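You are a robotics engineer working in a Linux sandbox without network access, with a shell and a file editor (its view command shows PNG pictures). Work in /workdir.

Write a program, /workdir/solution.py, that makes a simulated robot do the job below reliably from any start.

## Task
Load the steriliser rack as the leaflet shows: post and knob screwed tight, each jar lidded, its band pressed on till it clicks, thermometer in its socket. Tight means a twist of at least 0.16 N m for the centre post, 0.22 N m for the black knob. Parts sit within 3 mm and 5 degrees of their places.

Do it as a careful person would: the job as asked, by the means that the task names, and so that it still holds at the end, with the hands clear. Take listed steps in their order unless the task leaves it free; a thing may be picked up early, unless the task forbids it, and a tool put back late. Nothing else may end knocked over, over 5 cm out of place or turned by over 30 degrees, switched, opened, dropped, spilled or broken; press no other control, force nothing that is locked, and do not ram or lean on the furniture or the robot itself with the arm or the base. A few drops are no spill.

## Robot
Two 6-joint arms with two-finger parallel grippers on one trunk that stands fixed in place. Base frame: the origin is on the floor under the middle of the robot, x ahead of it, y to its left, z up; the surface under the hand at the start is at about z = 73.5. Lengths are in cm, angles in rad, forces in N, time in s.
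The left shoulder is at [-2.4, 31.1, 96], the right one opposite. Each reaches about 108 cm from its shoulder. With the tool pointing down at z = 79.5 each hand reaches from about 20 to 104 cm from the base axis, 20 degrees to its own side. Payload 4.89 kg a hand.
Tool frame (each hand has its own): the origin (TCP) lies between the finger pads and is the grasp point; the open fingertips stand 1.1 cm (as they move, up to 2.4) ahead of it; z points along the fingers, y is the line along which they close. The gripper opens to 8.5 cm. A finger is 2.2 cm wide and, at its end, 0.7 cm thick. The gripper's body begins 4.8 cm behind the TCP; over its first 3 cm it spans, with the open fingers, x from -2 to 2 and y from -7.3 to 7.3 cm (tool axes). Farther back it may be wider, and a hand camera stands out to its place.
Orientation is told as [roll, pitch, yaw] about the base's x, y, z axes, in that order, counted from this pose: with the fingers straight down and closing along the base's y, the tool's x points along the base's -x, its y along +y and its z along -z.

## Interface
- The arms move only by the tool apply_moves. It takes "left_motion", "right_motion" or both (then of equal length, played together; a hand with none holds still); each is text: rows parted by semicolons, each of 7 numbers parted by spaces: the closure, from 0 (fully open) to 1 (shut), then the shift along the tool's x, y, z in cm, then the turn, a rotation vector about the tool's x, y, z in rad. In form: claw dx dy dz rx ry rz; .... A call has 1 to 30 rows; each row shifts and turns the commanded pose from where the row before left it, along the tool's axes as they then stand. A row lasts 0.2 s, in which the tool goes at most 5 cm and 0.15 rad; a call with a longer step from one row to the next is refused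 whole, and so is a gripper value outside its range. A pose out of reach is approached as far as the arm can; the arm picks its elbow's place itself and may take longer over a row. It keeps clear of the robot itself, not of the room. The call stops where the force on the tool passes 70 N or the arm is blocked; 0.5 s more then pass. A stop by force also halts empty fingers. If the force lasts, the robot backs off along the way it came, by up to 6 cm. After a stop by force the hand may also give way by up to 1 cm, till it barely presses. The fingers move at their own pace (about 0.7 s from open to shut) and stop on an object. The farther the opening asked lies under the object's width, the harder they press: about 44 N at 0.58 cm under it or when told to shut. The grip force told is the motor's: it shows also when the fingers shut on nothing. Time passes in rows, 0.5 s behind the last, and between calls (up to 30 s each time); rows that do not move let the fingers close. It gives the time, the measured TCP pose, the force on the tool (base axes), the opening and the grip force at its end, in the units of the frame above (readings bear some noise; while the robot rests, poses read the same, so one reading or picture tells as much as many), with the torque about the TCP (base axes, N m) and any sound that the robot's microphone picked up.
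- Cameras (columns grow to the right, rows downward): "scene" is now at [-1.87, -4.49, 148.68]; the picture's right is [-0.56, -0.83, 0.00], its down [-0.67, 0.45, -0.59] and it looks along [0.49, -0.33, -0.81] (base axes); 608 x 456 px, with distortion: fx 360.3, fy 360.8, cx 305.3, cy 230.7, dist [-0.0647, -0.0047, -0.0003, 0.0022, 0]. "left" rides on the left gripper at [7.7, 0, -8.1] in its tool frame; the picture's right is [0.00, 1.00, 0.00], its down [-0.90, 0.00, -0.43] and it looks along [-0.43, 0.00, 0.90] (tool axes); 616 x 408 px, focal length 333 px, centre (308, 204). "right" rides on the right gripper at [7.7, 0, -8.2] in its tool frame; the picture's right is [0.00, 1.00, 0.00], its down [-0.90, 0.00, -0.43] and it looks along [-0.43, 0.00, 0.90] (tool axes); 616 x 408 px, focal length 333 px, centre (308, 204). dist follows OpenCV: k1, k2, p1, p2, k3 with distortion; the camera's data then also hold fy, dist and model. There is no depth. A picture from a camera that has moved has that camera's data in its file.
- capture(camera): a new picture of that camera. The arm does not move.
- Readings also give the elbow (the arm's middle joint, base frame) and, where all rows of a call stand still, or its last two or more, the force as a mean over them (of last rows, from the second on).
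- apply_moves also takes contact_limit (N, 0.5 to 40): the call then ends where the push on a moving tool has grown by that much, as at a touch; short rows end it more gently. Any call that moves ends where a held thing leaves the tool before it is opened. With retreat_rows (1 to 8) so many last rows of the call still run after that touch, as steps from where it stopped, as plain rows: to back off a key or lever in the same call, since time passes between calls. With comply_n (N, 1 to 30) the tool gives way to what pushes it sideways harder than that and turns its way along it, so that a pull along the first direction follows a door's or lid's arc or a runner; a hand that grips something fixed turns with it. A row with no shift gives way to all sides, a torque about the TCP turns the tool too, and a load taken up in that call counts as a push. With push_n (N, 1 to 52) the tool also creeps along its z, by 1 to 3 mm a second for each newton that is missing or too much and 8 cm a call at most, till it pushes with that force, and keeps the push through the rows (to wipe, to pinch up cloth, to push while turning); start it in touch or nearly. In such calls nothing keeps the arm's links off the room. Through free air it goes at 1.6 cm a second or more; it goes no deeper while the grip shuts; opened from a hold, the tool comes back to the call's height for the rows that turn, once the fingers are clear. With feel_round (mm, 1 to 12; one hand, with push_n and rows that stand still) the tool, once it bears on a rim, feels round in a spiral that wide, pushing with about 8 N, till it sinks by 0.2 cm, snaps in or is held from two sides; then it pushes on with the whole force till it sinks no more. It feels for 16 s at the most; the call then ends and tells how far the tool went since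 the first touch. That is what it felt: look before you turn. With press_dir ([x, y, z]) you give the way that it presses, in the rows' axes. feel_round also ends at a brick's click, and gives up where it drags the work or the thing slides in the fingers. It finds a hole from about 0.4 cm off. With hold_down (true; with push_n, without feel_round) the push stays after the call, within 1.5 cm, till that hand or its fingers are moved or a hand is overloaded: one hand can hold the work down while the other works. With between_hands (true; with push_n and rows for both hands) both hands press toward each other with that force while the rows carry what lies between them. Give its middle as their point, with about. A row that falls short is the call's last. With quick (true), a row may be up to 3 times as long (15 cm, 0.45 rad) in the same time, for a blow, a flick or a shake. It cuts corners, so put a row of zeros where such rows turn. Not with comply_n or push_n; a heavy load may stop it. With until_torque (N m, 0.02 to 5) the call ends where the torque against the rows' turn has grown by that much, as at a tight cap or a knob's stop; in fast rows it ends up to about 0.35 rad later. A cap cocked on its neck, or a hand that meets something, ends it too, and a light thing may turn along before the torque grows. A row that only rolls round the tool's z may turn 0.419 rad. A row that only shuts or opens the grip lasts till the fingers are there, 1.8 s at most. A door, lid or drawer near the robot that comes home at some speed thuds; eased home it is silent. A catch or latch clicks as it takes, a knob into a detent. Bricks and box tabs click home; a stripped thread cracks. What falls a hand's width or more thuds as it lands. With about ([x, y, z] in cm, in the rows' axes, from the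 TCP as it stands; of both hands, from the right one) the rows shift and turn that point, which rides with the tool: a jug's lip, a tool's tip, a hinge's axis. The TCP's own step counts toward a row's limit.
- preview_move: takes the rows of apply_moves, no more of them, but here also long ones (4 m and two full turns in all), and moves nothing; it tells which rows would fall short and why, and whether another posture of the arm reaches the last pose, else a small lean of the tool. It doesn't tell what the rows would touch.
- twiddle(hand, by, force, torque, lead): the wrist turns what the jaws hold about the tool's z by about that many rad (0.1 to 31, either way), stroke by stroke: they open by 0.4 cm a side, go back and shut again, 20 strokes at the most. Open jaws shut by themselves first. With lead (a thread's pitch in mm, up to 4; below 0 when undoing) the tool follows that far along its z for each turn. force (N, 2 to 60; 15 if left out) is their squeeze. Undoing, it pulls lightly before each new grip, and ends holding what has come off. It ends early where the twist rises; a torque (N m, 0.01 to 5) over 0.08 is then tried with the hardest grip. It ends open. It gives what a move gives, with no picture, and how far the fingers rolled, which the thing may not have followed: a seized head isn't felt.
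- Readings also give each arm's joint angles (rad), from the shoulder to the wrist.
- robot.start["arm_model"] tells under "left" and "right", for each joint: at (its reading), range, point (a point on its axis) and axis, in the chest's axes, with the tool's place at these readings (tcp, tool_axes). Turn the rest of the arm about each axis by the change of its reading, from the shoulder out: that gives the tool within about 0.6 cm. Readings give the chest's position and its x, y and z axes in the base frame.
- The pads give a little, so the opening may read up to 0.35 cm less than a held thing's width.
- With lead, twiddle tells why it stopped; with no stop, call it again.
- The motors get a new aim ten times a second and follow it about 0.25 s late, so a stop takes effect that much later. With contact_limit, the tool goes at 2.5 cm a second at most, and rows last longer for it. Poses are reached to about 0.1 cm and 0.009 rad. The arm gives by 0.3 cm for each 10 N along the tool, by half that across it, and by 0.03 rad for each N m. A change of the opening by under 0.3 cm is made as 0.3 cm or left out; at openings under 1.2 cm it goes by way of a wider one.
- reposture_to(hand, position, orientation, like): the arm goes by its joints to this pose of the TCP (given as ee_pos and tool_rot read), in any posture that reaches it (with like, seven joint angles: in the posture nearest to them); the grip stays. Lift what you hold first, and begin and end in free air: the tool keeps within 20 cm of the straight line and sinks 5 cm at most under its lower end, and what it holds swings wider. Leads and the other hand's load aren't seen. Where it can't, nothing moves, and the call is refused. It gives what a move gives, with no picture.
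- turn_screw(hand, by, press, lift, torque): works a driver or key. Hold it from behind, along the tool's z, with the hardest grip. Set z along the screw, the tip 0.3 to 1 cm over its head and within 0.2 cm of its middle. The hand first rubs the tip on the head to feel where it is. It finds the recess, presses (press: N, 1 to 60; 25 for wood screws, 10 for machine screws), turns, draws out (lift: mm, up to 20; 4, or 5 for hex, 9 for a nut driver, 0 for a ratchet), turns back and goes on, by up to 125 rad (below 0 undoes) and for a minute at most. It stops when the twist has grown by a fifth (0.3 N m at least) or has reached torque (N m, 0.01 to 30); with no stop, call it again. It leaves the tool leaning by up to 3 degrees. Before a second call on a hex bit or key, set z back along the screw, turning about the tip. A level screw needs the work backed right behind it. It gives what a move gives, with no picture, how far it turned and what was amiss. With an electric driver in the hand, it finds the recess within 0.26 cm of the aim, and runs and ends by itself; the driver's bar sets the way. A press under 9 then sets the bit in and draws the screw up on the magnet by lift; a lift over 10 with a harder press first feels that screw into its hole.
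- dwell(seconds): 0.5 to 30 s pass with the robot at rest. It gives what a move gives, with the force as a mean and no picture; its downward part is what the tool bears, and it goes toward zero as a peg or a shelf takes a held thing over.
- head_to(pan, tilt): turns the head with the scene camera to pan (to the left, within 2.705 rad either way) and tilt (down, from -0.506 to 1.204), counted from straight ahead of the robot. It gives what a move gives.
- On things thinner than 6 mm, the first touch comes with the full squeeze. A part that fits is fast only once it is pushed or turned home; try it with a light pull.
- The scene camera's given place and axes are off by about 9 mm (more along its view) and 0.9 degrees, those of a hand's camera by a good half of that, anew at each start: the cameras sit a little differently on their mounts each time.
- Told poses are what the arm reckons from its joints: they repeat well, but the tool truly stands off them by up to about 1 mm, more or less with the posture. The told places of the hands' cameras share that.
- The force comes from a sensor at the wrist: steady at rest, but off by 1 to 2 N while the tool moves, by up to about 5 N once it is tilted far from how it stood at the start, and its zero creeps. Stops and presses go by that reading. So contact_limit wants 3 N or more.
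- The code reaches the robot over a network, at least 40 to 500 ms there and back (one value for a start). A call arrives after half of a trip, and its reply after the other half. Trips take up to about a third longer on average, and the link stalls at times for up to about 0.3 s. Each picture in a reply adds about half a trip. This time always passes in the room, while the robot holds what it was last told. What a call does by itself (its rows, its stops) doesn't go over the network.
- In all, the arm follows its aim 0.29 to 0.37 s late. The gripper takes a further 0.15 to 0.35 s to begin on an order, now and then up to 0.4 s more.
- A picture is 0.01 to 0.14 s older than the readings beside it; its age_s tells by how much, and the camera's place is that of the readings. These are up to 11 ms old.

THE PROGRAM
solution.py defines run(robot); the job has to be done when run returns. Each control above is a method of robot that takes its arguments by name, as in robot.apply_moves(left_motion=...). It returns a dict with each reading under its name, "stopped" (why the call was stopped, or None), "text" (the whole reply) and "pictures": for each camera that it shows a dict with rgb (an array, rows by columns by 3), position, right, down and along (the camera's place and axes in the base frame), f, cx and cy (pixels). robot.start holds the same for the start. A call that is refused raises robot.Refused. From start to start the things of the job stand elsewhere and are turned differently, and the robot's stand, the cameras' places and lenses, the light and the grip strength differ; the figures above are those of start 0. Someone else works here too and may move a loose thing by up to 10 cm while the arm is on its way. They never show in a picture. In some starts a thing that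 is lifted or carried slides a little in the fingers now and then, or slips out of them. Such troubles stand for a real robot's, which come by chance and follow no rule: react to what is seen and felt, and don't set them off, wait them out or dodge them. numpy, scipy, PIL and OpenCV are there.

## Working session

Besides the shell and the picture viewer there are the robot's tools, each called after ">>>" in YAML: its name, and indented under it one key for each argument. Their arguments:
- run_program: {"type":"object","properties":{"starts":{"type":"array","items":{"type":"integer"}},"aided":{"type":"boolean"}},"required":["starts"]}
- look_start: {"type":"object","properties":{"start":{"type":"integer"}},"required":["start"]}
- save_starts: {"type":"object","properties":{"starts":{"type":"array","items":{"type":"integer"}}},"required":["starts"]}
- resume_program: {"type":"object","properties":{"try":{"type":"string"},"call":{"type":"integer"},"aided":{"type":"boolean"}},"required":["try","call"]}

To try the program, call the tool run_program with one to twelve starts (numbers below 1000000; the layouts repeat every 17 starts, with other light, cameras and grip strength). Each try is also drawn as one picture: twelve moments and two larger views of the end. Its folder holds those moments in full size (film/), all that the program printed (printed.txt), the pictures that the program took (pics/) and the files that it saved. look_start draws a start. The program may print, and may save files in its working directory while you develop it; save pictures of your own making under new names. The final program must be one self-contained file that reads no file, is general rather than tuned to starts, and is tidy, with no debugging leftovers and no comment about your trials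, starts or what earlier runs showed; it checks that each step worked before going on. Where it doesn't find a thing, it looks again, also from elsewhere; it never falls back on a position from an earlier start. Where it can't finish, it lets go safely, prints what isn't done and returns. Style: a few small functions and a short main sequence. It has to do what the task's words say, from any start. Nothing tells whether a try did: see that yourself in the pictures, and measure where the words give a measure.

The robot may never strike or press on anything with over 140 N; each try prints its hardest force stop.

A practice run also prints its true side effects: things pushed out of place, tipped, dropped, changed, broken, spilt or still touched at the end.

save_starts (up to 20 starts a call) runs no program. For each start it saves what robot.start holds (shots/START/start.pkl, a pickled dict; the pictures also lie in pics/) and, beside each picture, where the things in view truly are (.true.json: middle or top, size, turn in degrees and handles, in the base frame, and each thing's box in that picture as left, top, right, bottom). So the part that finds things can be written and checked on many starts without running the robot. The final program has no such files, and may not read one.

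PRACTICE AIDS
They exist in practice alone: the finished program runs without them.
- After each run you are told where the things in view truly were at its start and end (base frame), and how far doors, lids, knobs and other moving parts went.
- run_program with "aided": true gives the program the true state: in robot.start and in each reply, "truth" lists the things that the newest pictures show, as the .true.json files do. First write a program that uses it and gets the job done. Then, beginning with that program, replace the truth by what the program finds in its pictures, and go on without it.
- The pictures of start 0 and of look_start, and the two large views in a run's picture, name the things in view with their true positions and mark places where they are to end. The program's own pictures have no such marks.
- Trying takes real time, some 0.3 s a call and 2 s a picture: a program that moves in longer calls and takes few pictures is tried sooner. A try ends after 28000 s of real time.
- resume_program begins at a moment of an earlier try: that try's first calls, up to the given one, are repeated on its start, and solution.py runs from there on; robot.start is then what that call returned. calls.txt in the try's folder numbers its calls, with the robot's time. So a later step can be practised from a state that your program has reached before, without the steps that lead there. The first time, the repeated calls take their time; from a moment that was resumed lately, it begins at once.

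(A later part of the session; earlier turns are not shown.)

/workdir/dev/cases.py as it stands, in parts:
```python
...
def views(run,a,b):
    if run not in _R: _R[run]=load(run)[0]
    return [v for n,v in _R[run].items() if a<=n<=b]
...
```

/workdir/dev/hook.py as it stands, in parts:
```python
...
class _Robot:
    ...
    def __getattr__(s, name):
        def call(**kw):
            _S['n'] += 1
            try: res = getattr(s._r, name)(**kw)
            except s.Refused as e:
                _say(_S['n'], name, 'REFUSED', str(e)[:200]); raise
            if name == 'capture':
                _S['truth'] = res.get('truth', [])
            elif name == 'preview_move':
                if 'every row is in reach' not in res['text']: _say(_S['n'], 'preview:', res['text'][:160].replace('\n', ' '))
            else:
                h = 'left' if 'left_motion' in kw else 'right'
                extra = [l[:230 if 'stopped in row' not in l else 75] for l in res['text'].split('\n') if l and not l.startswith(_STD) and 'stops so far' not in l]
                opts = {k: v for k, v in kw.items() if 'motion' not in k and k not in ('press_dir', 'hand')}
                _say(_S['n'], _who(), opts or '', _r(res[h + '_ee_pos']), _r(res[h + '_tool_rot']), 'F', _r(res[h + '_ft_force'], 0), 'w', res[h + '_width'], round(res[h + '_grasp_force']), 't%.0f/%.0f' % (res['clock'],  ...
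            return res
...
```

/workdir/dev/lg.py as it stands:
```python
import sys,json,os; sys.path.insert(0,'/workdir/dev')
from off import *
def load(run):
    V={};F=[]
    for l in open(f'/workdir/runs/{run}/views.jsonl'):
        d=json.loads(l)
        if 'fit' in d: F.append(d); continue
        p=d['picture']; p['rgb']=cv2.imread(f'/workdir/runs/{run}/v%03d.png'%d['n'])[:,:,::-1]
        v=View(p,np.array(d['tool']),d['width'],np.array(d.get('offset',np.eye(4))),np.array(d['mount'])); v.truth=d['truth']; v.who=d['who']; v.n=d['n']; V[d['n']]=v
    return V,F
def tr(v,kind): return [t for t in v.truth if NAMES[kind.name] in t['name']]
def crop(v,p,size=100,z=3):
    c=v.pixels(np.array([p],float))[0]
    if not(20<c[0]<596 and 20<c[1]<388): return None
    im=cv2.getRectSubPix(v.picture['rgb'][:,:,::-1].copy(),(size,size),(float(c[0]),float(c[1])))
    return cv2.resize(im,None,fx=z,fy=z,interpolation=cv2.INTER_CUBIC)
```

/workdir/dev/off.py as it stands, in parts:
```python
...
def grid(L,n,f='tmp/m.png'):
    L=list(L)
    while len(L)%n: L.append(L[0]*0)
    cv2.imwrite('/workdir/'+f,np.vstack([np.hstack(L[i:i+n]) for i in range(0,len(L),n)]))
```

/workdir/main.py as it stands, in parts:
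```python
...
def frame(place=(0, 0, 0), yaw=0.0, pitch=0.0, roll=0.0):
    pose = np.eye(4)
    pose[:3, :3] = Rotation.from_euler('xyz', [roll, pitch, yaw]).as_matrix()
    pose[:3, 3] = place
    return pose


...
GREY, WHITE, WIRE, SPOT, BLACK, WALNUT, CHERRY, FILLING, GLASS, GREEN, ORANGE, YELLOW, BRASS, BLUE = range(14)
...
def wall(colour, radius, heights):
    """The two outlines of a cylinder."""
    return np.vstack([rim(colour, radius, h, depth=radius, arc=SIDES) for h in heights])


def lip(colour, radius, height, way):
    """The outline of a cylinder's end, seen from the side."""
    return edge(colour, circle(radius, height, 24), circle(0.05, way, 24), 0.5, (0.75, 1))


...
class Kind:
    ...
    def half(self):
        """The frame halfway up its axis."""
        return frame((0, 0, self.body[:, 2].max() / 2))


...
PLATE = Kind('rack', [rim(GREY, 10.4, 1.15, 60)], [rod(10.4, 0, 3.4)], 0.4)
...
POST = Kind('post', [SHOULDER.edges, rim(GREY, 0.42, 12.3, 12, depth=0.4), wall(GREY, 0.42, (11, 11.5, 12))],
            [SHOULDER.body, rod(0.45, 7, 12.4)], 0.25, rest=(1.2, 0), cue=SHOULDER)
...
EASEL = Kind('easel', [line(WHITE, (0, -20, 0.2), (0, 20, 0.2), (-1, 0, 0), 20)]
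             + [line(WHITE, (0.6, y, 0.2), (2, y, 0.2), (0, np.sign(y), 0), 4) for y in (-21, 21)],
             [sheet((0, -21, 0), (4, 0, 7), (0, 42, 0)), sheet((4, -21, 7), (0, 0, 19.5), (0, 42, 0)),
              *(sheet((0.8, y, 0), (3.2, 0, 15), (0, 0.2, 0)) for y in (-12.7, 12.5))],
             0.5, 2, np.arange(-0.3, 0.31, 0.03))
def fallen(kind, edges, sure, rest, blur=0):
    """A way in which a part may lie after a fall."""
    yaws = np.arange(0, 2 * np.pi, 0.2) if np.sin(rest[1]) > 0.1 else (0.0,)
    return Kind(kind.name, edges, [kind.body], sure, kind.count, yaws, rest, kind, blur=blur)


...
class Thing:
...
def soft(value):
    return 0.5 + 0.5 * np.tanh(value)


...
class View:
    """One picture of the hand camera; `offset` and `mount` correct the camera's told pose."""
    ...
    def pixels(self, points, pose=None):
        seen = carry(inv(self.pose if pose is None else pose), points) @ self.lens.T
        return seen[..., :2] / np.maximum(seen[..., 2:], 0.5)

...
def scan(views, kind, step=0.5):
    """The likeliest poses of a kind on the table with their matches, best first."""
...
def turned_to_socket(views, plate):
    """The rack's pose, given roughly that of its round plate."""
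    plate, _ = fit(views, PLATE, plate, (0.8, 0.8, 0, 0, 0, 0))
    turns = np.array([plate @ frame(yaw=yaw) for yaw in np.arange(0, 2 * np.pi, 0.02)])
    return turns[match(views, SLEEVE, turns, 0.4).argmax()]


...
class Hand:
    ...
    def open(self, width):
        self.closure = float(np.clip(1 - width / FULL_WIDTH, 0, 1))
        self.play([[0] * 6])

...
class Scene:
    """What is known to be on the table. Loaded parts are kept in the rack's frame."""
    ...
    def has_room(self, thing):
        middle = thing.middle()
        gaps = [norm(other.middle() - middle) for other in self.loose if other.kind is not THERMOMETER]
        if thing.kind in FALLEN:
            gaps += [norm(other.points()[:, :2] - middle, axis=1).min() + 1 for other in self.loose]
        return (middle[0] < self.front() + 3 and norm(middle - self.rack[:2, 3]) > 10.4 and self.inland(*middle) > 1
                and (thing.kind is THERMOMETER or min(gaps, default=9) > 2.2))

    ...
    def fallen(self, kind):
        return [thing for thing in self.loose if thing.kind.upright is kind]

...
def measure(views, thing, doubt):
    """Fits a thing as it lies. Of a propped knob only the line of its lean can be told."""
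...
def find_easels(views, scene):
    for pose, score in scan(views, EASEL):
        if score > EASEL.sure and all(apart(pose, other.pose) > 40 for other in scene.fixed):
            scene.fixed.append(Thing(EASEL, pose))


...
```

```bash
cd /workdir && echo "--- 11"; sed -n '/EXP drop knob/,$p' runs/038_start11/log.txt | grep -v -E "measure_rolled|sightings|preview|overview" | cut -c1-200 | head -40; echo "--- 12"; grep -n "EXP drop band" runs/038_start12/log.txt; tac runs/038_start12/log.txt | grep -m3 "parts " | cut -c1-200; grep -E "MISHAP|^==|EXP" runs/038_start12/log.txt | tail -20
```

```text
--- 11
   EXP drop knob row 4 of 11
873 _dropmove<bring<set_in<fetch  [58.29 -52.15 92.27] [0.00 0.00 -0.24] F [2 -0 -1] w 2.6 0 t1642/2723
874 holds<bring<set_in<fetch  [58.29 -52.15 92.27] [0.00 0.00 -0.24] F [2 -1 -1] w 2.6 0 t1643/2724
!! MISHAP it slipped
875 holds<let_go<persist<persist  [58.29 -52.15 92.27] [0.00 0.00 -0.24] F [2 -1 -1] w 2.6 0 t1644/2725
876 open<release<let_go<persist  [58.29 -52.15 92.27] [0.00 0.00 -0.24] F [2 -1 -1] w 4.6 0 t1645/2726
877 move<_dropmove<withdraw<let_go  [58.35 -52.19 99.32] [0.00 0.00 -0.24] F [2 -1 -2] w 4.6 0 t1646/2727
   fit rack find_rack<survey<persist<persist<run v897 [56.35 -43.58 73.58] lean 0.0 moved [0.01 0.00 0.00] score 0.42 err [0.05 0.02 0.13] tilt 0
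   parts thermometer[54.8 -80.0] knob[55.6 -60.4] rack [56.34 -43.58 73.58] 0.057
   fit knob measure<<genexpr><best<relocate<inspect v906 [55.24 -60.69 73.89] lean 14.2 moved [-0.34 -0.33 -0.81] score 0.47
   fit knob measure<<genexpr><best<relocate<inspect v906 [55.41 -60.62 73.50] lean 0.0 moved [-0.09 -0.05 0.00] score 0.43
   choose ('knob', 'cost 0.09 gap 1.72', '[55.41 -60.62 76.23]', 'yaw -0.76', 'sin pitch 0.00', 1.2, 0.8)
908 open<take<fetch<screw  [73.83 -60.30 104.78] [0.00 0.44 -0.00] F [1 -1 -1] w 4.6 0 t1697/2787
909 move<_dropmove<take<fetch  [55.40 -60.76 92.00] [0.00 -0.01 -0.76] F [2 1 -1] w 4.6 0 t1700/2789
910 feel<take<fetch<screw {'contact_limit': 8} [55.43 -60.66 83.21] [0.00 0.01 -0.76] F [1 0 -1] w 4.6 0 t1704/2791
   fit knob measure<<genexpr><best<relocate<take v911 [55.31 -60.69 74.03] lean 13.6 moved [-0.10 -0.07 0.53] score 0.46 err [0.35 0.24 -0.05] tilt 90
   fit knob measure<<genexpr><best<relocate<take v911 [55.48 -60.61 73.50] lean 0.0 moved [-0.06 -0.05 0.00] score 0.41 err [0.28 0.19 -0.55] tilt 90
912 feel<trim<grasp<take {'contact_limit': 8} [55.48 -60.59 83.22] [-0.01 -0.01 -0.81] F [1 1 -1] w 4.6 0 t1706/2792
913 feel<trim<grasp<take {'contact_limit': 8} [55.49 -60.60 83.21] [0.00 0.01 -0.81] F [2 0 -1] w 4.6 0 t1706/2793
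914 feel<grasp<take<fetch {'contact_limit': 8} [55.48 -60.59 76.21] [0.00 0.01 -0.81] F [2 -0 -1] w 4.6 0 t1713/2797
915 open<grasp<take<fetch  [55.48 -60.59 76.21] [0.00 -0.00 -0.81] F [1 -0 -0] w 2.6 0 t1714/2798
916 holds<grasp<take<fetch  [55.47 -60.59 76.21] [0.00 -0.00 -0.81] F [1 -0 -0] w 2.6 0 t1716/2799
!! MISHAP the fingers missed it
917 holds<let_go<persist<persist  [55.47 -60.58 76.21] [0.00 -0.00 -0.81] F [1 -0 -0] w 2.6 0 t1717/2800
918 open<release<let_go<persist  [55.47 -60.59 76.21] [0.00 -0.00 -0.81] F [1 0 -0] w 4.6 0 t1718/2801
919 move<_dropmove<withdraw<let_go  [55.42 -60.58 83.23] [0.00 -0.01 -0.81] F [1 0 -2] w 4.6 0 t1719/2801
   fit rack find_rack<survey<persist<persist<run v942 [56.38 -43.57 73.58] lean 0.0 moved [0.03 0.02 0.00] score 0.43 err [0.08 0.03 0.13] tilt 0
   parts thermometer[54.8 -79.8] knob[56.3 -60.8] rack [56.34 -43.58 73.58] 0.057
   fit knob measure<<genexpr><best<relocate<inspect v951 [55.96 -60.94 73.87] lean 15.4 moved [-0.35 -0.18 -0.34] score 0.45
   fit knob measure<<genexpr><best<relocate<inspect v951 [56.19 -60.82 73.50] lean 0.0 moved [-0.05 -0.01 0.00] score 0.43
   choose ('knob', 'cost 0.07 gap 1.80', '[56.19 -60.82 76.23]', 'yaw -0.85', 'sin pitch 0.00', 1.2, 0.8)
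953 open<take<fetch<screw  [74.50 -60.84 104.87] [0.00 0.44 -0.00] F [1 -1 -1] w 4.6 0 t1777/2863
954 move<_dropmove<take<fetch  [56.11 -60.72 92.05] [0.00 -0.00 -0.86] F [1 -1 -1] w 4.6 0 t1780/2865
955 feel<take<fetch<screw {'contact_limit': 8} [56.19 -60.79 83.19] [-0.00 0.00 -0.85] F [1 -0 -1] w 4.6 0 t1784/2867
   fit knob measure<<genexpr><best<relocate<take v956 [56.09 -60.93 74.06] lean 12.1 moved [-0.10 -0.11 0.56] score 0.44 err [0.29 0.21 -0.02] tilt 90
   fit knob measure<<genexpr><best<relocate<take v956 [56.19 -60.81 73.50] lean 0.0 moved [-0.10 -0.02 0.00] score 0.39 err [0.19 0.19 -0.55] tilt 90
957 feel<grasp<take<fetch {'contact_limit': 8} [56.21 -60.84 76.25] [-0.00 0.00 -0.85] F [1 -0 -0] w 4.6 0 t1792/2872
958 open<grasp<take<fetch  [56.21 -60.84 76.25] [-0.00 0.00 -0.84] F [1 -0 0] w 2.6 0 t1793/2873
959 holds<grasp<take<fetch  [56.21 -60.84 76.25] [-0.00 0.00 -0.84] F [1 -0 0] w 2.6 0 t1794/2874
!! MISHAP the fingers missed it
--- 12
629:   EXP drop band row 16 of 25
690:   EXP drop band row 7 of 17
   parts star[57.8 -4.4] knob[69.1 -58.1] thermometer[63.8 -70.8] rack [55.78 -40.09 73.47] 0.027
   parts star[57.8 -4.4] knob[69.0 -58.1] thermometer[63.8 -70.9] band[65.2 -3.4] rack [55.78 -40.09 73.47] 0.027
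   parts star[57.8 -4.4] knob[69.1 -58.1] thermometer[63.7 -70.7] band[65.3 -3.7] rack [55.78 -40.09 73.47] 0.027
== lid put
== lid put
== lid put
   EXP drop lid row 0 of 8
!! MISHAP it slipped
== lid put
== lid put
== band put
== band press
== band put
   EXP drop band row 16 of 25
!! MISHAP it slipped
== band press
== band put
   EXP drop band row 7 of 17
!! MISHAP it slipped
== band press
== band put
!! MISHAP it is not to be seen
!! MISHAP it is not to be seen
```

```bash
cd /workdir && for r in 016 017 018 022 023 026 025 036; do grep -H -E "left the tool" runs/${r}_start*/log.txt 2>/dev/null | grep -v -E "withdraw|press|release|_drop" | sed 's/runs\///; s/\/log.txt//; s/stopped in//; s/(right hand.*//' | cut -c1-150; done | head -50; tail -30 runs/038_start12/log.txt | grep -v -E "preview|overview|sightings" | cut -c1-200; cat runs/038_start12/printed.txt | tail -20
```

```text
017_start3:80 take<fetch<put<persist  [45.95 -12.98 83.34] [0.00 0.00 0.40] F [0 -0 0] w 0.0 37 t256/339  row 4 
017_start3:139 take<fetch<put<persist  [35.82 -46.30 83.20] [0.00 0.00 -0.66] F [0 -0 -0] w 4.72 0 t370/474  row 4 
017_start5:623 move<bring<set_in<fetch  [60.49 -11.08 92.75] [-0.00 0.00 0.58] F [-0 -0 1] w 0.0 32 t1298/1589  row 4 
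018_start18:397 move<bring<set_in<fetch  [55.24 0.60 91.77] [-0.00 0.00 0.41] F [0 0 0] w 4.96 0 t780/788 heard: thud  row 6 
018_start23:90 move<bring<set_in<fetch  [67.20 -30.39 95.03] [-0.00 0.00 -0.07] F [0 1 0] w 5.04 0 t247/318 heard: thud  row 5 
018_start24:396 take<fetch<put<persist  [35.99 -22.07 83.15] [-0.01 0.00 0.27] F [-1 0 0] w 5.11 0 t970/1108  row 5 
022_start38:111 take<fetch<put<persist  [31.48 -25.39 83.12] [0.01 -0.00 0.13] F [0 -0 -0] w 5.02 0 t304/471  row 4 
022_start47:136 take<fetch<put<persist  [38.99 -2.91 83.10] [-0.01 0.00 0.66] F [0 -1 -0] w 5.08 0 t369/525  row 4 
022_start47:508 take<fetch<put<persist  [64.34 -12.37 80.73] [0.00 -0.00 0.65] F [1 0 1] w 1.57 0 t1083/1318  row 4 
023_start52:60 move<bring<set_in<fetch  [67.96 -44.76 97.15] [0.00 -0.00 -0.30] F [0 -0 0] w 1.92 0 t112/231 heard: thud  row 11 
023_start54:472 move<bring<set_in<fetch  [59.51 -7.48 92.55] [-0.00 -0.01 0.62] F [-1 0 0] w 1.75 0 t976/1146  row 4 
023_start55:184 take<fetch<put<persist  [46.35 -14.97 82.98] [-0.00 0.30 0.26] F [-0 0 -2] w 4.87 7 t484/586  row 4 
023_start55:333 take<fetch<put<persist  [63.93 -60.50 81.54] [0.00 0.00 0.52] F [-0 0 -0] w 0.61 0 t798/913  row 4 
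023_start65:259 take<fetch<put<persist  [36.41 -62.27 81.51] [0.00 0.00 -0.91] F [-0 -0 -0] w 0.32 0 t655/786  row 4 
025_start0:107 take<fetch<put<persist  [53.06 9.25 83.05] [0.00 -0.00 0.65] F [0 0 0] w 5.05 0 t301/387  row 5 
025_start1:108 take<fetch<put<persist  [52.07 -29.46 83.25] [-0.00 0.01 -0.00] F [0 -0 -0] w 5.08 0 t329/423  row 4 
025_start1:225 take<fetch<put<persist  [52.88 -82.54 81.42] [0.01 0.00 -0.92] F [1 1 -0] w 1.03 0 t594/767  row 5 
025_start1:304 move<bring<set_in<fetch  [46.71 -72.27 93.49] [-0.00 -0.00 -0.90] F [1 0 0] w 1.03 0 t764/938 heard: thud  row 6 
036_start112:55 take<fetch<screw<persist  [73.07 -69.50 86.53] [0.00 0.00 -0.52] F [-0 -0 -0] w 1.84 0 t112/183  row 5 
036_start112:655 move<bring<lay_free<move_free  [63.54 -75.45 92.65] [-0.00 -0.32 0.82] F [0 0 1] w 0.0 36 t1632/1714 heard: thud  row 8 
036_start29:123 take<fetch<put<persist  [40.39 -5.10 83.09] [-0.00 0.00 0.78] F [0 1 0] w 4.77 0 t388/440  row 4 
036_start29:326 take<fetch<put<persist  [42.62 -60.67 79.70] [0.01 -0.00 -0.78] F [0 -1 -0] w 4.88 0 t849/861  row 4 
036_start29:427 move<bring<set_in<fetch  [44.67 -71.80 91.84] [0.00 -0.01 -0.96] F [-0 -0 0] w 4.81 0 t1077/1070 heard: thud  row 9 
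036_start29:508 take<fetch<put<persist  [41.55 -76.25 79.68] [0.00 0.00 -1.05] F [0 -1 0] w 4.85 0 t1259/1229  row 5 
036_start3:232 take<fetch<put<persist  [39.02 -57.61 81.50] [-0.00 0.00 -0.79] F [0 -1 -1] w 0.33 0 t557/580  row 5 
988 feel<lower<set_in<fetch {'contact_limit': 8} [50.64 -44.11 86.79] [0.01 -0.00 0.69] F [0 1 1] w 5.47 26 t2128/3098 stopped in row 6 (right hand): the force on the tool changed by as much as 
989 holds<set_in<fetch<put  [50.63 -44.10 86.79] [0.01 -0.00 0.69] F [0 1 2] w 5.47 25 t2129/3100
990 move<_dropmove<set_in<fetch  [50.50 -44.04 91.79] [0.01 0.01 0.68] F [0 0 -0] w 5.47 26 t2131/3102
   fit rack find_rack<set_in<fetch<put<persist v991 [55.80 -40.09 73.47] lean 0.0 moved [0.01 -0.00 0.00] score 0.39 err [0.10 0.01 0.02] tilt 0
992 feel<lower<set_in<fetch {'contact_limit': 8} [50.70 -44.14 86.81] [0.01 0.01 0.68] F [-0 0 2] w 5.47 26 t2134/3107 stopped in row 6 (right hand): the force on the tool changed by as much as 
993 holds<set_in<fetch<put  [50.69 -44.13 86.81] [0.01 0.01 0.68] F [0 1 2] w 5.47 26 t2136/3109
994 move<_dropmove<set_in<fetch  [50.51 -44.08 91.81] [0.01 0.01 0.68] F [0 1 -0] w 5.47 26 t2137/3111
   fit rack find_rack<set_in<fetch<put<persist v995 [55.78 -40.10 73.47] lean 0.0 moved [-0.00 -0.01 0.00] score 0.38 err [0.08 -0.00 0.02] tilt 0
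996 feel<lower<set_in<fetch {'contact_limit': 8} [50.62 -44.14 86.78] [0.01 -0.00 0.69] F [0 0 2] w 5.47 26 t2140/3116 stopped in row 6 (right hand): the force on the tool changed by as much as 
997 holds<set_in<fetch<put  [50.61 -44.13 86.78] [0.01 -0.00 0.69] F [0 0 1] w 5.47 25 t2142/3118
998 move<_dropmove<set_in<fetch  [50.50 -44.07 91.76] [0.02 0.01 0.68] F [0 0 -0] w 5.47 26 t2143/3120
999 move<_dropmove<let_go<persist  [65.11 -2.83 91.73] [0.01 0.00 -1.18] F [0 1 0] w 5.47 26 t2147/3124
1000 feel<lower<let_go<persist {'contact_limit': 8} [65.15 -3.08 77.33] [0.01 -0.00 -1.18] F [0 1 1] w 5.47 26 t2154/3130
1001 feel<trim<lower<let_go {'contact_limit': 8} [65.15 -2.84 77.25] [0.01 0.00 -1.17] F [1 1 1] w 5.47 26 t2155/3131
1002 feel<trim<lower<let_go {'contact_limit': 8} [65.02 -2.89 77.35] [0.01 0.00 -1.18] F [0 1 1] w 5.47 25 t2156/3131
1003 feel<trim<lower<let_go {'contact_limit': 8} [65.10 -2.93 77.23] [0.01 -0.01 -1.18] F [0 1 1] w 5.47 26 t2157/3132
1004 feel<lower<let_go<persist {'contact_limit': 5} [65.09 -2.89 75.68] [0.01 0.00 -1.18] F [1 0 1] w 5.47 26 t2160/3135 stopped in row 10 (right hand): the force on the tool changed by as much as
1005 open<release<let_go<persist  [65.09 -2.89 75.68] [0.01 0.00 -1.18] F [0 1 1] w 6.88 0 t2161/3137
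1006 move<_dropmove<withdraw<let_go  [65.15 -2.98 82.71] [0.01 0.00 -1.18] F [0 1 0] w 6.88 0 t2162/3138
   fit rack find_rack<survey<persist<persist<run v1026 [55.76 -40.11 73.47] lean 0.0 moved [-0.03 -0.03 0.00] score 0.42 err [0.06 -0.01 0.02] tilt 0
   parts star[57.8 -4.4] knob[69.1 -58.1] thermometer[63.8 -70.8] rack [55.78 -40.09 73.47] 0.027
1027 move<_dropmove<run<run  [64.62 -77.99 112.77] [0.00 0.30 0.00] F [0 1 0] w 6.88 0 t2218/3204
EXP drop post 5 of 11
post: it slipped
post: it is not where it was
EXP drop lid 0 of 8
lid: it slipped
EXP drop band 16 of 25
band: it slipped
EXP drop band 7 of 17
band: it slipped
band: it does not go in
band: it does not go in
band: it is not to be seen
band: it does not go in
band: it does not go in
band: it is not to be seen
band: it does not go in
band: it does not go in
Not done: the band is not in its place. Still to be loaded: star, band, knob, thermometer.
calls 1027 real 3204 s
```

View /workdir/runs/038_start12/film.png

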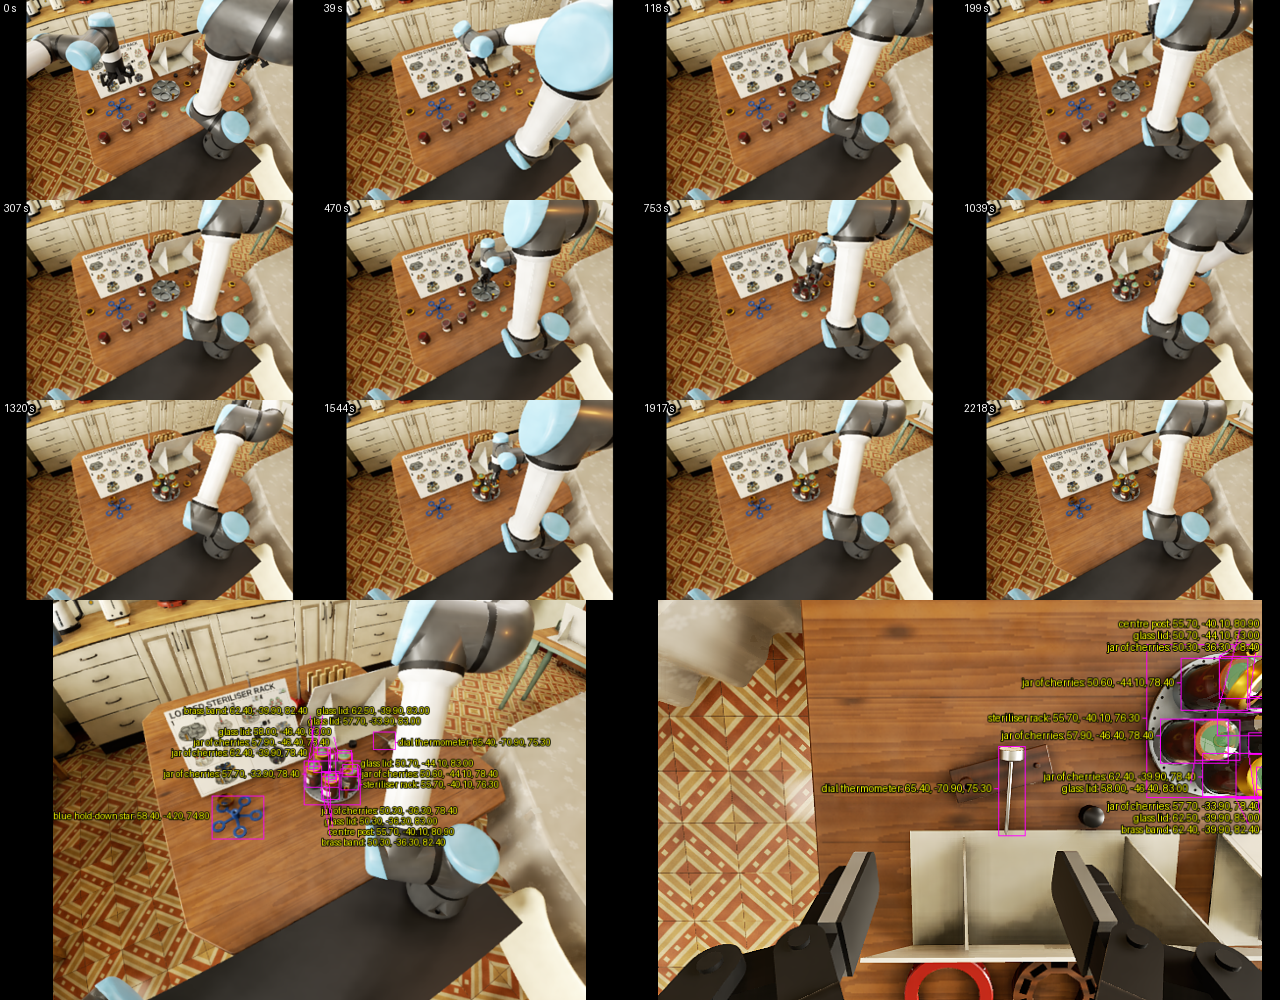

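```bash
cd /workdir
cat > dev/pc.py <<'EOF'
"""Groups of views with a lying post (truth known)."""
import sys,glob; sys.path.insert(0,'/workdir/dev')
from lg import *
def build():
    out=[]
    for d in sorted(glob.glob('/workdir/runs/0*/views.jsonl')):
        run=d.split('/')[-2]
        rows=[json.loads(l) for l in open(d)]; rows=[r for r in rows if 'fit' not in r]
        def lying(r): return [t for t in r['truth'] if 'centre post' in t['name'] and t['tilt']>60 and t['centre'][2]>70]
        if not any(lying(r) for r in rows): continue
        groups=[]; seen=set()
        i=0
        while i<len(rows):
            w=rows[i]['who']
            n=6 if 'table_views' in w else 3 if 'inspect' in w else 1
            g=rows[i:i+n]; i+=n
            if n==1:
                if 'take' in w and groups and len(groups[-1])==3: g=groups[-1]+g
                else: continue
            groups.append(g)
        for g in groups:
            T=[t for r in g for t in lying(r)]
            if not T or (len(g)<6 and not all(lying(r) for r in g[:3])): continue
            c=np.array(T[-1]['centre'])
            if len(g)<6 and norm(np.array(g[0]['picture']['position'])[:2]-c[:2]-[-4,-14])>9: continue
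            key=(len(g),tuple(c.round(0)),round(g[0]['tool'][1][3]/4) if len(g)==6 else 0)
            if key in seen: continue
            seen.add(key); out.append((run,[r['n'] for r in g],c))
    return out
if __name__=='__main__':
    out=build(); pickle.dump(out,open('/workdir/tmp/pcases.pkl','wb'))
    for o in out: print(o[0],len(o[1]),o[1][0],o[2])
EOF
python dev/pc.py; python - <<'EOF'
import pickle
for c in pickle.load(open('/workdir/tmp/fcases.pkl','rb')):
    if c[1]=='post': print(c[0],len(c[3]),c[2])
EOF
```

```text
019_start31 6 241 [ 38.6 -25.6  74.8]
019_start31 6 261 [ 38.6 -25.6  74.8]
020_start9 6 80 [ 43.1 -81.2  74.8]
020_start9 3 100 [ 43.1 -81.2  74.8]
020_start9 4 100 [ 43.1 -81.2  74.8]
021_start1 3 568 [ 48.2 -50.6  74.8]
021_start1 4 568 [ 48.2 -50.6  74.8]
021_start1 6 594 [ 48.8 -49.4  74.8]
021_start1 3 614 [ 48.8 -49.4  74.8]
021_start1 4 614 [ 48.8 -49.4  74.8]
021_start10 3 469 [ 47.8 -57.8  74.8]
021_start10 4 469 [ 47.8 -57.8  74.8]
021_start10 6 496 [ 48.  -56.7  74.8]
021_start10 6 518 [ 48.  -56.7  74.8]
021_start10 3 541 [ 48.  -56.7  74.8]
021_start10 4 541 [ 48.  -56.7  74.8]
021_start10 3 572 [ 48.6 -57.1  74.8]
021_start10 4 572 [ 48.6 -57.1  74.8]
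021_start14 6 423 [ 32.4 -86.9  74.8]
021_start14 6 466 [ 32.3 -86.8  74.8]
021_start14 6 513 [ 32.5 -86.9  74.8]
021_start14 6 558 [ 32.5 -86.8  74.8]
021_start14 6 604 [ 32.8 -86.9  74.8]
021_start14 6 653 [ 32.6 -86.7  74.8]
021_start14 6 703 [ 32.7 -86.7  74.8]
021_start14 6 748 [ 33.  -86.8  74.8]
023_start52 6 67 [ 67.1 -37.8  77.5]
023_start52 6 89 [ 67.1 -37.8  77.5]
023_start52 6 114 [ 67.1 -37.8  77.5]
023_start52 6 148 [ 67.1 -37.8  77.5]
023_start52 6 170 [ 67.1 -37.8  77.5]
025_start4 6 71 [ 56.5 -33.5  76.7]
025_start4 6 93 [ 56.5 -33.5  76.7]
025_start4 6 118 [ 56.5 -33.5  76.7]
025_start4 6 276 [ 56.5 -33.5  76.7]
038_start0 6 81 [ 56.3 -45.7  77.4]
038_start0 6 103 [ 56.3 -45.7  77.4]
038_start0 6 139 [ 56.3 -45.7  77.4]
038_start0 6 202 [ 56.3 -45.7  77.4]
038_start0 6 259 [ 56.3 -45.7  77.4]
038_start1 6 65 [ 64.2 -68.7  74.8]
038_start1 3 85 [ 64.2 -68.7  74.8]
038_start1 4 85 [ 64.2 -68.7  74.8]
038_start1 3 113 [ 48.4 -64.9  74.8]
038_start1 4 113 [ 48.4 -64.9  74.8]
038_start1 6 129 [ 48.4 -64.9  74.8]
038_start1 6 169 [ 48.4 -64.9  74.8]
038_start1 6 207 [ 48.4 -64.9  74.8]
038_start1 6 322 [ 48.4 -64.9  74.8]
038_start12 6 67 [ 67.9 -50.2  74.8]
038_start12 3 87 [ 67.9 -50.2  74.8]
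038_start12 4 87 [ 67.9 -50.2  74.8]
038_start12 6 104 [ 67.9 -50.2  74.8]
038_start12 3 158 [ 37.6 -71.5  74.8]
038_start12 4 158 [ 37.6 -71.5  74.8]
038_start13 6 66 [ 71.4 -58.9  74.8]
038_start13 6 88 [ 71.4 -58.9  74.8]
038_start13 6 124 [ 71.4 -58.9  74.8]
038_start13 3 176 [ 71.4 -58.9  74.8]
038_start13 6 187 [ 71.4 -58.9  74.8]
038_start5 6 63 [ 76.2 -74.2  75.1]
038_start5 6 96 [ 76.2 -74.2  75.1]
038_start5 6 130 [ 76.2 -74.2  75.1]
038_start5 6 198 [ 76.2 -74.2  75.1]
038_start5 6 267 [ 76.2 -74.2  75.1]
start131 6 [ 65.8 -60.   75. ]
start131 6 [ 65.8 -60.   75. ]
start131 6 [ 65.8 -60.   75. ]
start31:190 3 [ 38.6 -25.6  74.8]
start31:241 6 [ 38.6 -25.6  74.8]
start31:261 6 [ 38.6 -25.6  74.8]
```

```bash
cd /workdir && cat > dev/t_p4.py <<'EOF'
import sys; sys.path.insert(0,'/workdir/dev')
from lg import *
import t_f3
from multiprocessing import Pool
cv2.setNumThreads(1)
def loadv(run,ns):
    out=[]
    for l in open(f'/workdir/runs/{run}/views.jsonl'):
        d=json.loads(l)
        if 'fit' in d or d['n'] not in ns: continue
        p=d['picture']; p['rgb']=cv2.imread(f'/workdir/runs/{run}/v%03d.png'%d['n'])[:,:,::-1]
        v=View(p,np.array(d['tool']),d['width'],np.array(d.get('offset',np.eye(4))),np.array(d['mount'])); v.truth=d['truth']; v.n=d['n']; out.append(v)
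    return out
def scene_of(run,vs):
    f=f'/workdir/tmp/psc_{run}.pkl'
    if not os.path.exists(f):
        rows=[json.loads(l) for l in open(f'/workdir/runs/{run}/views.jsonl')]; rows=[r for r in rows if 'fit' not in r]
        first=loadv(run,[r['n'] for r in rows[:6]])
        first=[View(v.picture,v.tool,v.width,np.array(rows[-1].get('offset',np.eye(4))),np.array(rows[-1]['mount'])) for v in first]
        sc=Scene(); sc.rack=turned_to_socket(first,scan(first,PLATE)[0][0]); find_easels(first,sc)
        pickle.dump((sc.rack,[t.pose for t in sc.fixed]),open(f,'wb'))
    rack,E=pickle.load(open(f,'rb')); sc=Scene(); sc.rack=rack; sc.fixed=[Thing(EASEL,p) for p in E]
    return sc
def cases():
    out=[]; n={}
    for run,ns,c in pickle.load(open('/workdir/tmp/pcases.pkl','rb')):
        key=(run,len(ns),tuple((c/3).round()))
        n[key]=n.get(key,0)+1
        if n[key]>(3 if len(ns)==6 else 1): continue
        vs=loadv(run,ns); out.append((f'{run}:{ns[0]}',c,vs,scene_of(run,vs)))
    out+=[(c[0],c[2],c[3],c[4]) for c in t_f3.load() if c[0]=='start131']
    return out
if __name__=='__main__':
    L=[]; seen=set()
    for tag,c,vs,sc in cases():
        key=(tag.split(':')[0],tuple((c/3).round()),len(vs))
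        if key in seen or len(vs)==3: continue
        seen.add(key)
        v=vs[-1] if len(vs)==4 else min(vs,key=lambda v:norm(v.pixels(c[None])[0]-[308,150]))
        im=crop(v,c,240 if len(vs)==4 else 120,1 if len(vs)==4 else 2)
        if im is not None: cv2.putText(im,tag,(3,14),0,0.45,(255,255,0)); L.append(im)
    grid(L,7)
EOF
python dev/t_p4.py
```

```text
(no output)
```

View /workdir/tmp/m.png

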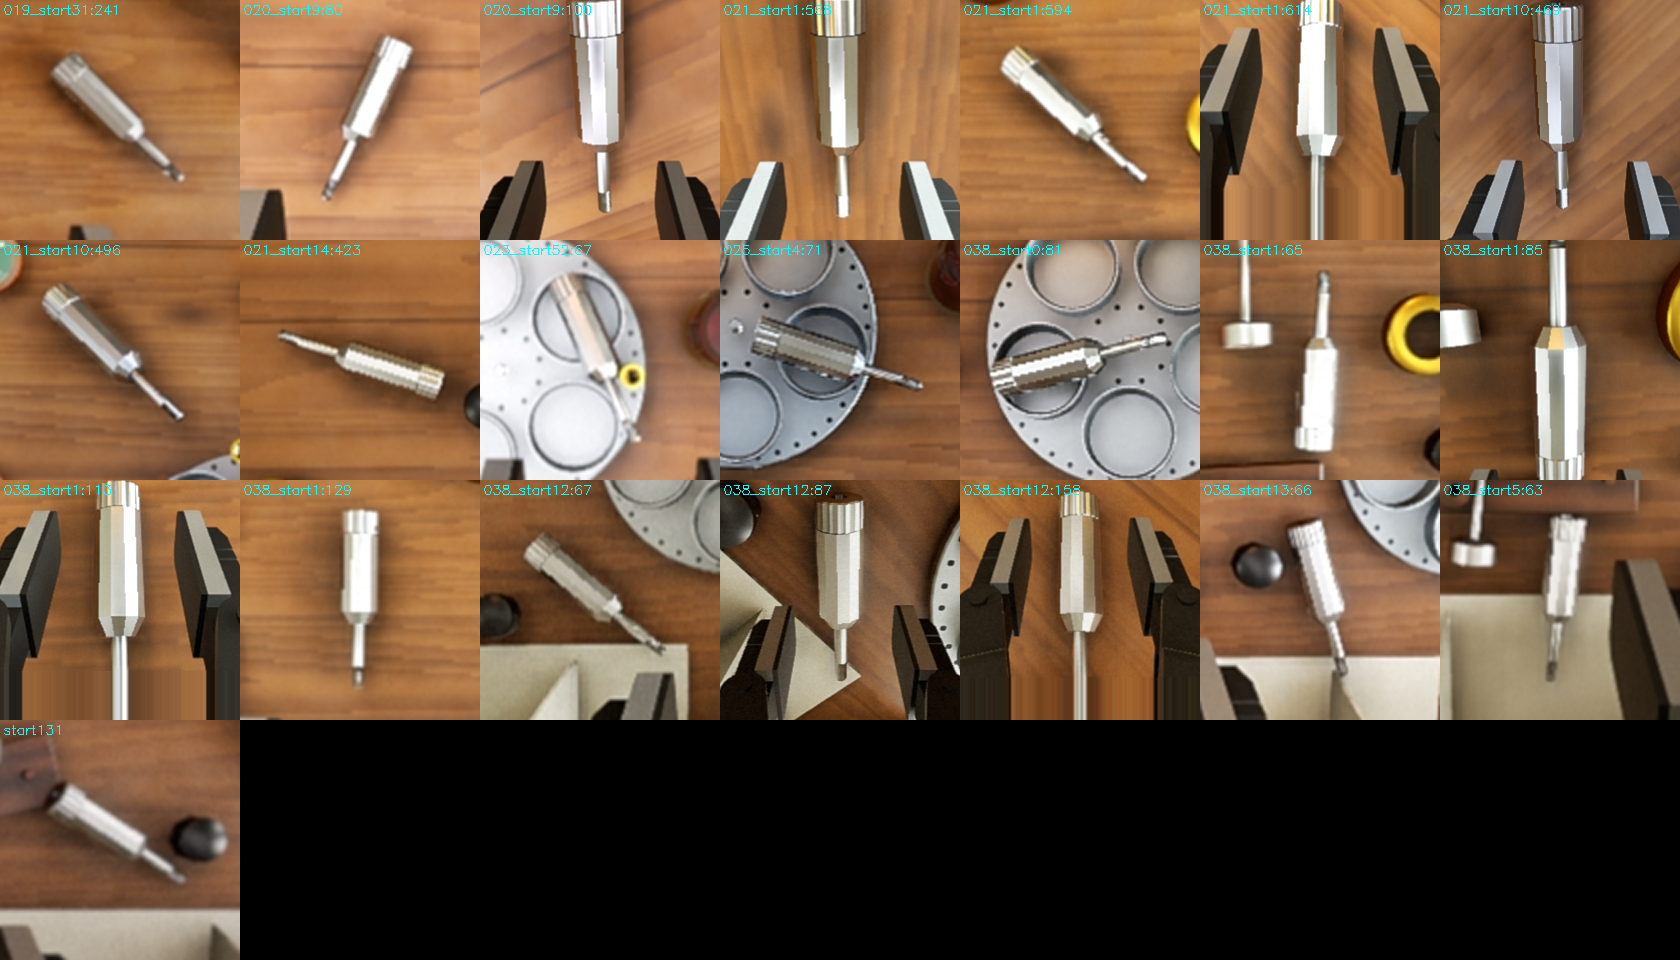

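```bash
cd /workdir && cat > dev/t_p5.py <<'EOF'
import sys; sys.path.insert(0,'/workdir/dev')
from t_p4 import *
_cm=M.colour_masks
def cm(rgb):
    m=_cm(rgb)
    b=cv2.GaussianBlur(rgb[:,:,2].astype(np.float32),(0,0),0.6)+6
    for k,size in ((20,41),(21,61)):
        m[k]=m[GREY]*soft((cv2.morphologyEx(np.log(b),cv2.MORPH_TOPHAT,np.ones((size,size)))-0.3)/0.2)
    return m
M.colour_masks=cm
def form(body,shaft,r=1.0,blur=0.2):
    return fallen(POST,[wall(body,r,(0.5,2,3.5,5,6.5)),lip(body,1.1,0,-1),wall(shaft,0.35,(8.5,9.5,10.5,11.2,12)),lip(shaft,0.3,12.4,1)],0.3,(1.27,np.pi/2),blur)
FORMS={'grey':form(GREY,WIRE),'s41':form(20,WIRE),'s61':form(21,21)}
C=[c for c in cases() if c[1][2]<76]
def mid(t): return (t.pose@t.kind.half())[:3,3]
def one(i):
    tag,c,vs,sc=C[i]; out=f'{tag:16} n{len(vs)}'
    for name,f in FORMS.items():
        M.POST_DOWN=f
        th,s=M.measure(vs,Thing(f,frame(c+[.3,.3,0],0,np.pi/2)@inv(f.half())),0.6)
        out+=f' | {s:.2f} e{norm(mid(th)[:2]-c[:2]):.1f}'
        if len(vs)==6:
            likely=[(Thing(f,p),r) for p,r in M.scan(vs,f)]; likely=[x for x in likely if sc.has_room(x[0])]
            rank=[i for i,x in enumerate(likely) if norm(mid(x[0])[:2]-c[:2])<2.5][:1]
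            R=[(M.measure(vs,x,0.6),r) for x,r in likely[:4] if norm(mid(x)[:2]-c[:2])>4]
            b=max(R,key=lambda r:r[0][1]+r[1])
            out+=f' r{rank} {likely[rank[0]][1] if rank else 0:.2f} F {b[0][1]:.2f} {b[1]:.2f} {mid(b[0][0])[:2].round(0)}'
    return out
if __name__=='__main__':
    with Pool(2) as p:
        for o in p.imap(one,range(len(C))): print(o,flush=True)
EOF
timeout 3000 python dev/t_p5.py > tmp/p5.txt 2>&1; cat tmp/p5.txt
```

```text
019_start31:241  n6 | 0.88 e0.1 r[0] 0.88 F 0.59 0.67 [ 58. -64.] | 0.89 e0.0 r[0] 0.89 F 0.59 0.67 [ 58. -64.] | 0.89 e0.1 r[0] 0.90 F 0.58 0.69 [ 58. -64.]
019_start31:261  n6 | 0.87 e0.2 r[0] 0.73 F 0.53 0.56 [72. -8.] | 0.89 e0.2 r[0] 0.74 F 0.50 0.56 [72. -8.] | 0.86 e0.2 r[0] 0.72 F 0.53 0.67 [ 72. -36.]
020_start9:80    n6 | 0.80 e0.1 r[0] 0.73 F 0.71 0.51 [ 86. -28.] | 0.82 e0.1 r[0] 0.74 F 0.73 0.48 [ 77. -53.] | 0.84 e0.1 r[0] 0.83 F 0.60 0.63 [ 87. -29.]
020_start9:100   n3 | 0.88 e0.2 | 0.90 e0.2 | 0.90 e0.2
020_start9:100   n4 | 0.83 e0.2 | 0.85 e0.2 | 0.88 e0.2
021_start1:568   n3 | 0.86 e0.1 | 0.90 e0.1 | 0.89 e0.1
021_start1:568   n4 | 0.88 e0.1 | 0.91 e0.1 | 0.90 e0.1
021_start1:594   n6 | 0.84 e0.2 r[0] 0.78 F 0.66 0.61 [ 57. -74.] | 0.86 e0.2 r[0] 0.81 F 0.66 0.52 [ 57. -74.] | 0.86 e0.2 r[0] 0.82 F 0.66 0.70 [ 57. -74.]
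021_start1:614   n3 | 0.87 e0.1 | 0.90 e0.1 | 0.91 e0.1
021_start1:614   n4 | 0.86 e0.1 | 0.89 e0.1 | 0.91 e0.1
021_start10:469  n3 | 0.85 e0.2 | 0.87 e0.2 | 0.87 e0.2
021_start10:469  n4 | 0.86 e0.1 | 0.89 e0.1 | 0.88 e0.1
021_start10:496  n6 | 0.83 e0.1 r[0] 0.74 F 0.79 0.54 [ 86. -28.] | 0.85 e0.1 r[0] 0.76 F 0.74 0.55 [ 82. -65.] | 0.84 e0.1 r[0] 0.76 F 0.49 0.61 [ 82. -37.]
021_start10:518  n6 | 0.86 e0.0 r[0] 0.79 F 0.65 0.57 [82. -9.] | 0.89 e0.0 r[0] 0.82 F 0.66 0.56 [82. -9.] | 0.87 e0.0 r[0] 0.79 F 0.50 0.74 [ 82. -37.]
021_start14:423  n6 | 0.90 e0.2 r[0] 0.74 F 0.58 0.63 [ 58. -64.] | 0.94 e0.2 r[0] 0.77 F 0.59 0.63 [ 58. -64.] | 0.93 e0.2 r[0] 0.77 F 0.58 0.68 [ 58. -64.]
021_start14:466  n6 | 0.94 e0.3 r[0] 0.89 F 0.56 0.59 [72. -7.] | 0.95 e0.3 r[0] 0.91 F 0.65 0.56 [ 72. -29.] | 0.95 e0.3 r[0] 0.91 F 0.56 0.65 [ 72. -36.]
021_start14:513  n6 | 0.95 e0.3 r[0] 0.92 F 0.59 0.63 [ 58. -64.] | 0.97 e0.3 r[0] 0.94 F 0.48 0.63 [ 58. -64.] | 0.96 e0.3 r[0] 0.93 F 0.59 0.70 [ 58. -64.]
038_start1:65    n6 | 0.79 e0.3 r[0] 0.78 F 0.64 0.58 [ 57. -74.] | 0.88 e0.3 r[0] 0.82 F 0.65 0.58 [ 57. -74.] | 0.80 e0.3 r[0] 0.79 F 0.64 0.68 [ 57. -74.]
038_start1:85    n3 | 0.78 e0.2 | 0.81 e0.2 | 0.80 e0.2
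038_start1:85    n4 | 0.76 e0.2 | 0.79 e0.2 | 0.83 e0.2
038_start1:113   n3 | 0.84 e0.1 | 0.89 e0.1 | 0.88 e0.1
038_start1:113   n4 | 0.84 e0.1 | 0.85 e0.1 | 0.90 e0.1
038_start1:129   n6 | 0.75 e0.1 r[0] 0.74 F 0.63 0.55 [ 57. -74.] | 0.77 e0.1 r[0] 0.75 F 0.65 0.56 [ 57. -74.] | 0.81 e0.1 r[0] 0.80 F 0.64 0.66 [ 57. -74.]
038_start1:169   n6 | 0.86 e0.2 r[0] 0.88 F 0.63 0.58 [ 57. -74.] | 0.85 e0.2 r[0] 0.90 F 0.60 0.56 [82. -9.] | 0.84 e0.2 r[0] 0.90 F 0.53 0.71 [ 57. -74.]
038_start1:207   n6 | 0.83 e0.1 r[0] 0.87 F 0.69 0.60 [ 82. -28.] | 0.86 e0.1 r[0] 0.91 F 0.72 0.61 [ 87. -27.] | 0.86 e0.1 r[0] 0.90 F 0.63 0.70 [ 57. -74.]
038_start12:67   n6 | 0.76 e0.2 r[1] 0.62 F 0.71 0.73 [ 65. -71.] | 0.79 e0.2 r[1] 0.65 F 0.73 0.74 [ 65. -71.] | 0.70 e0.2 r[2] 0.60 F 0.66 0.75 [ 65. -71.]
038_start12:87   n3 | 0.64 e0.2 | 0.69 e0.2 | 0.64 e0.1
038_start12:87   n4 | 0.68 e0.2 | 0.73 e0.2 | 0.64 e0.2
038_start12:104  n6 | 0.68 e0.1 r[0] 0.60 F 0.63 0.59 [ 65. -71.] | 0.72 e0.2 r[1] 0.62 F 0.67 0.63 [ 65. -71.] | 0.54 e0.1 r[0] 0.55 F 0.61 0.54 [ 65. -71.]
038_start12:158  n3 | 0.91 e0.1 | 0.93 e0.1 | 0.92 e0.1
038_start12:158  n4 | 0.90 e0.1 | 0.92 e0.1 | 0.92 e0.1
038_start13:66   n6 | 0.64 e0.4 r[1] 0.59 F 0.75 0.59 [ 54. -81.] | 0.66 e0.4 r[0] 0.61 F 0.76 0.59 [ 54. -81.] | 0.65 e0.4 r[1] 0.63 F 0.75 0.63 [ 54. -81.]
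038_start13:88   n6 | 0.55 e1.4 r[4] 0.51 F 0.59 0.55 [ 77. -35.] | 0.55 e1.4 r[3] 0.50 F 0.53 0.59 [ 53. -81.] | 0.47 e1.3 r[5] 0.55 F 0.50 0.65 [ 77. -36.]
038_start13:124  n6 | 0.60 e0.6 r[2] 0.54 F 0.56 0.61 [ 53. -81.] | 0.66 e0.5 r[1] 0.57 F 0.57 0.61 [ 53. -81.] | 0.62 e0.5 r[1] 0.61 F 0.48 0.66 [ 77. -37.]
038_start13:176  n3 | 0.80 e0.3 | 0.84 e0.3 | 0.79 e0.3
038_start5:63    n6 | 0.36 e0.2 r[8] 0.39 F 0.76 0.69 [ 66. -80.] | 0.41 e0.2 r[8] 0.43 F 0.77 0.70 [ 66. -80.] | 0.34 e0.2 r[16] 0.40 F 0.76 0.62 [ 66. -80.]
038_start5:96    n6 | 0.38 e0.1 r[7] 0.38 F 0.58 0.62 [77. -8.] | 0.43 e0.2 r[5] 0.42 F 0.58 0.61 [ 67. -80.] | 0.36 e0.4 r[11] 0.46 F 0.59 0.60 [ 66. -80.]
038_start5:130   n6 | 0.48 e0.4 r[4] 0.50 F 0.57 0.56 [77. -7.] | 0.47 e0.1 r[2] 0.52 F 0.56 0.61 [ 67. -80.] | 0.43 e0.0 r[7] 0.50 F 0.54 0.61 [ 67. -80.]
start131         n6 | 0.69 e0.7 r[1] 0.59 F 0.65 0.60 [ 65. -70.] | 0.86 e0.3 r[0] 0.63 F 0.67 0.61 [ 65. -70.] | 0.82 e0.3 r[1] 0.59 F 0.61 0.58 [ 65. -70.]
start131         n6 | 0.70 e0.2 r[2] 0.55 F 0.59 0.59 [ 65. -71.] | 0.74 e0.2 r[1] 0.60 F 0.62 0.62 [ 65. -71.] | 0.68 e0.2 r[4] 0.53 F 0.67 0.59 [ 65. -70.]
start131         n6 | 0.78 e0.2 r[2] 0.58 F 0.62 0.62 [ 65. -71.] | 0.81 e0.2 r[1] 0.61 F 0.63 0.63 [ 65. -71.] | 0.77 e0.3 r[3] 0.57 F 0.47 0.68 [ 72. -32.]
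```

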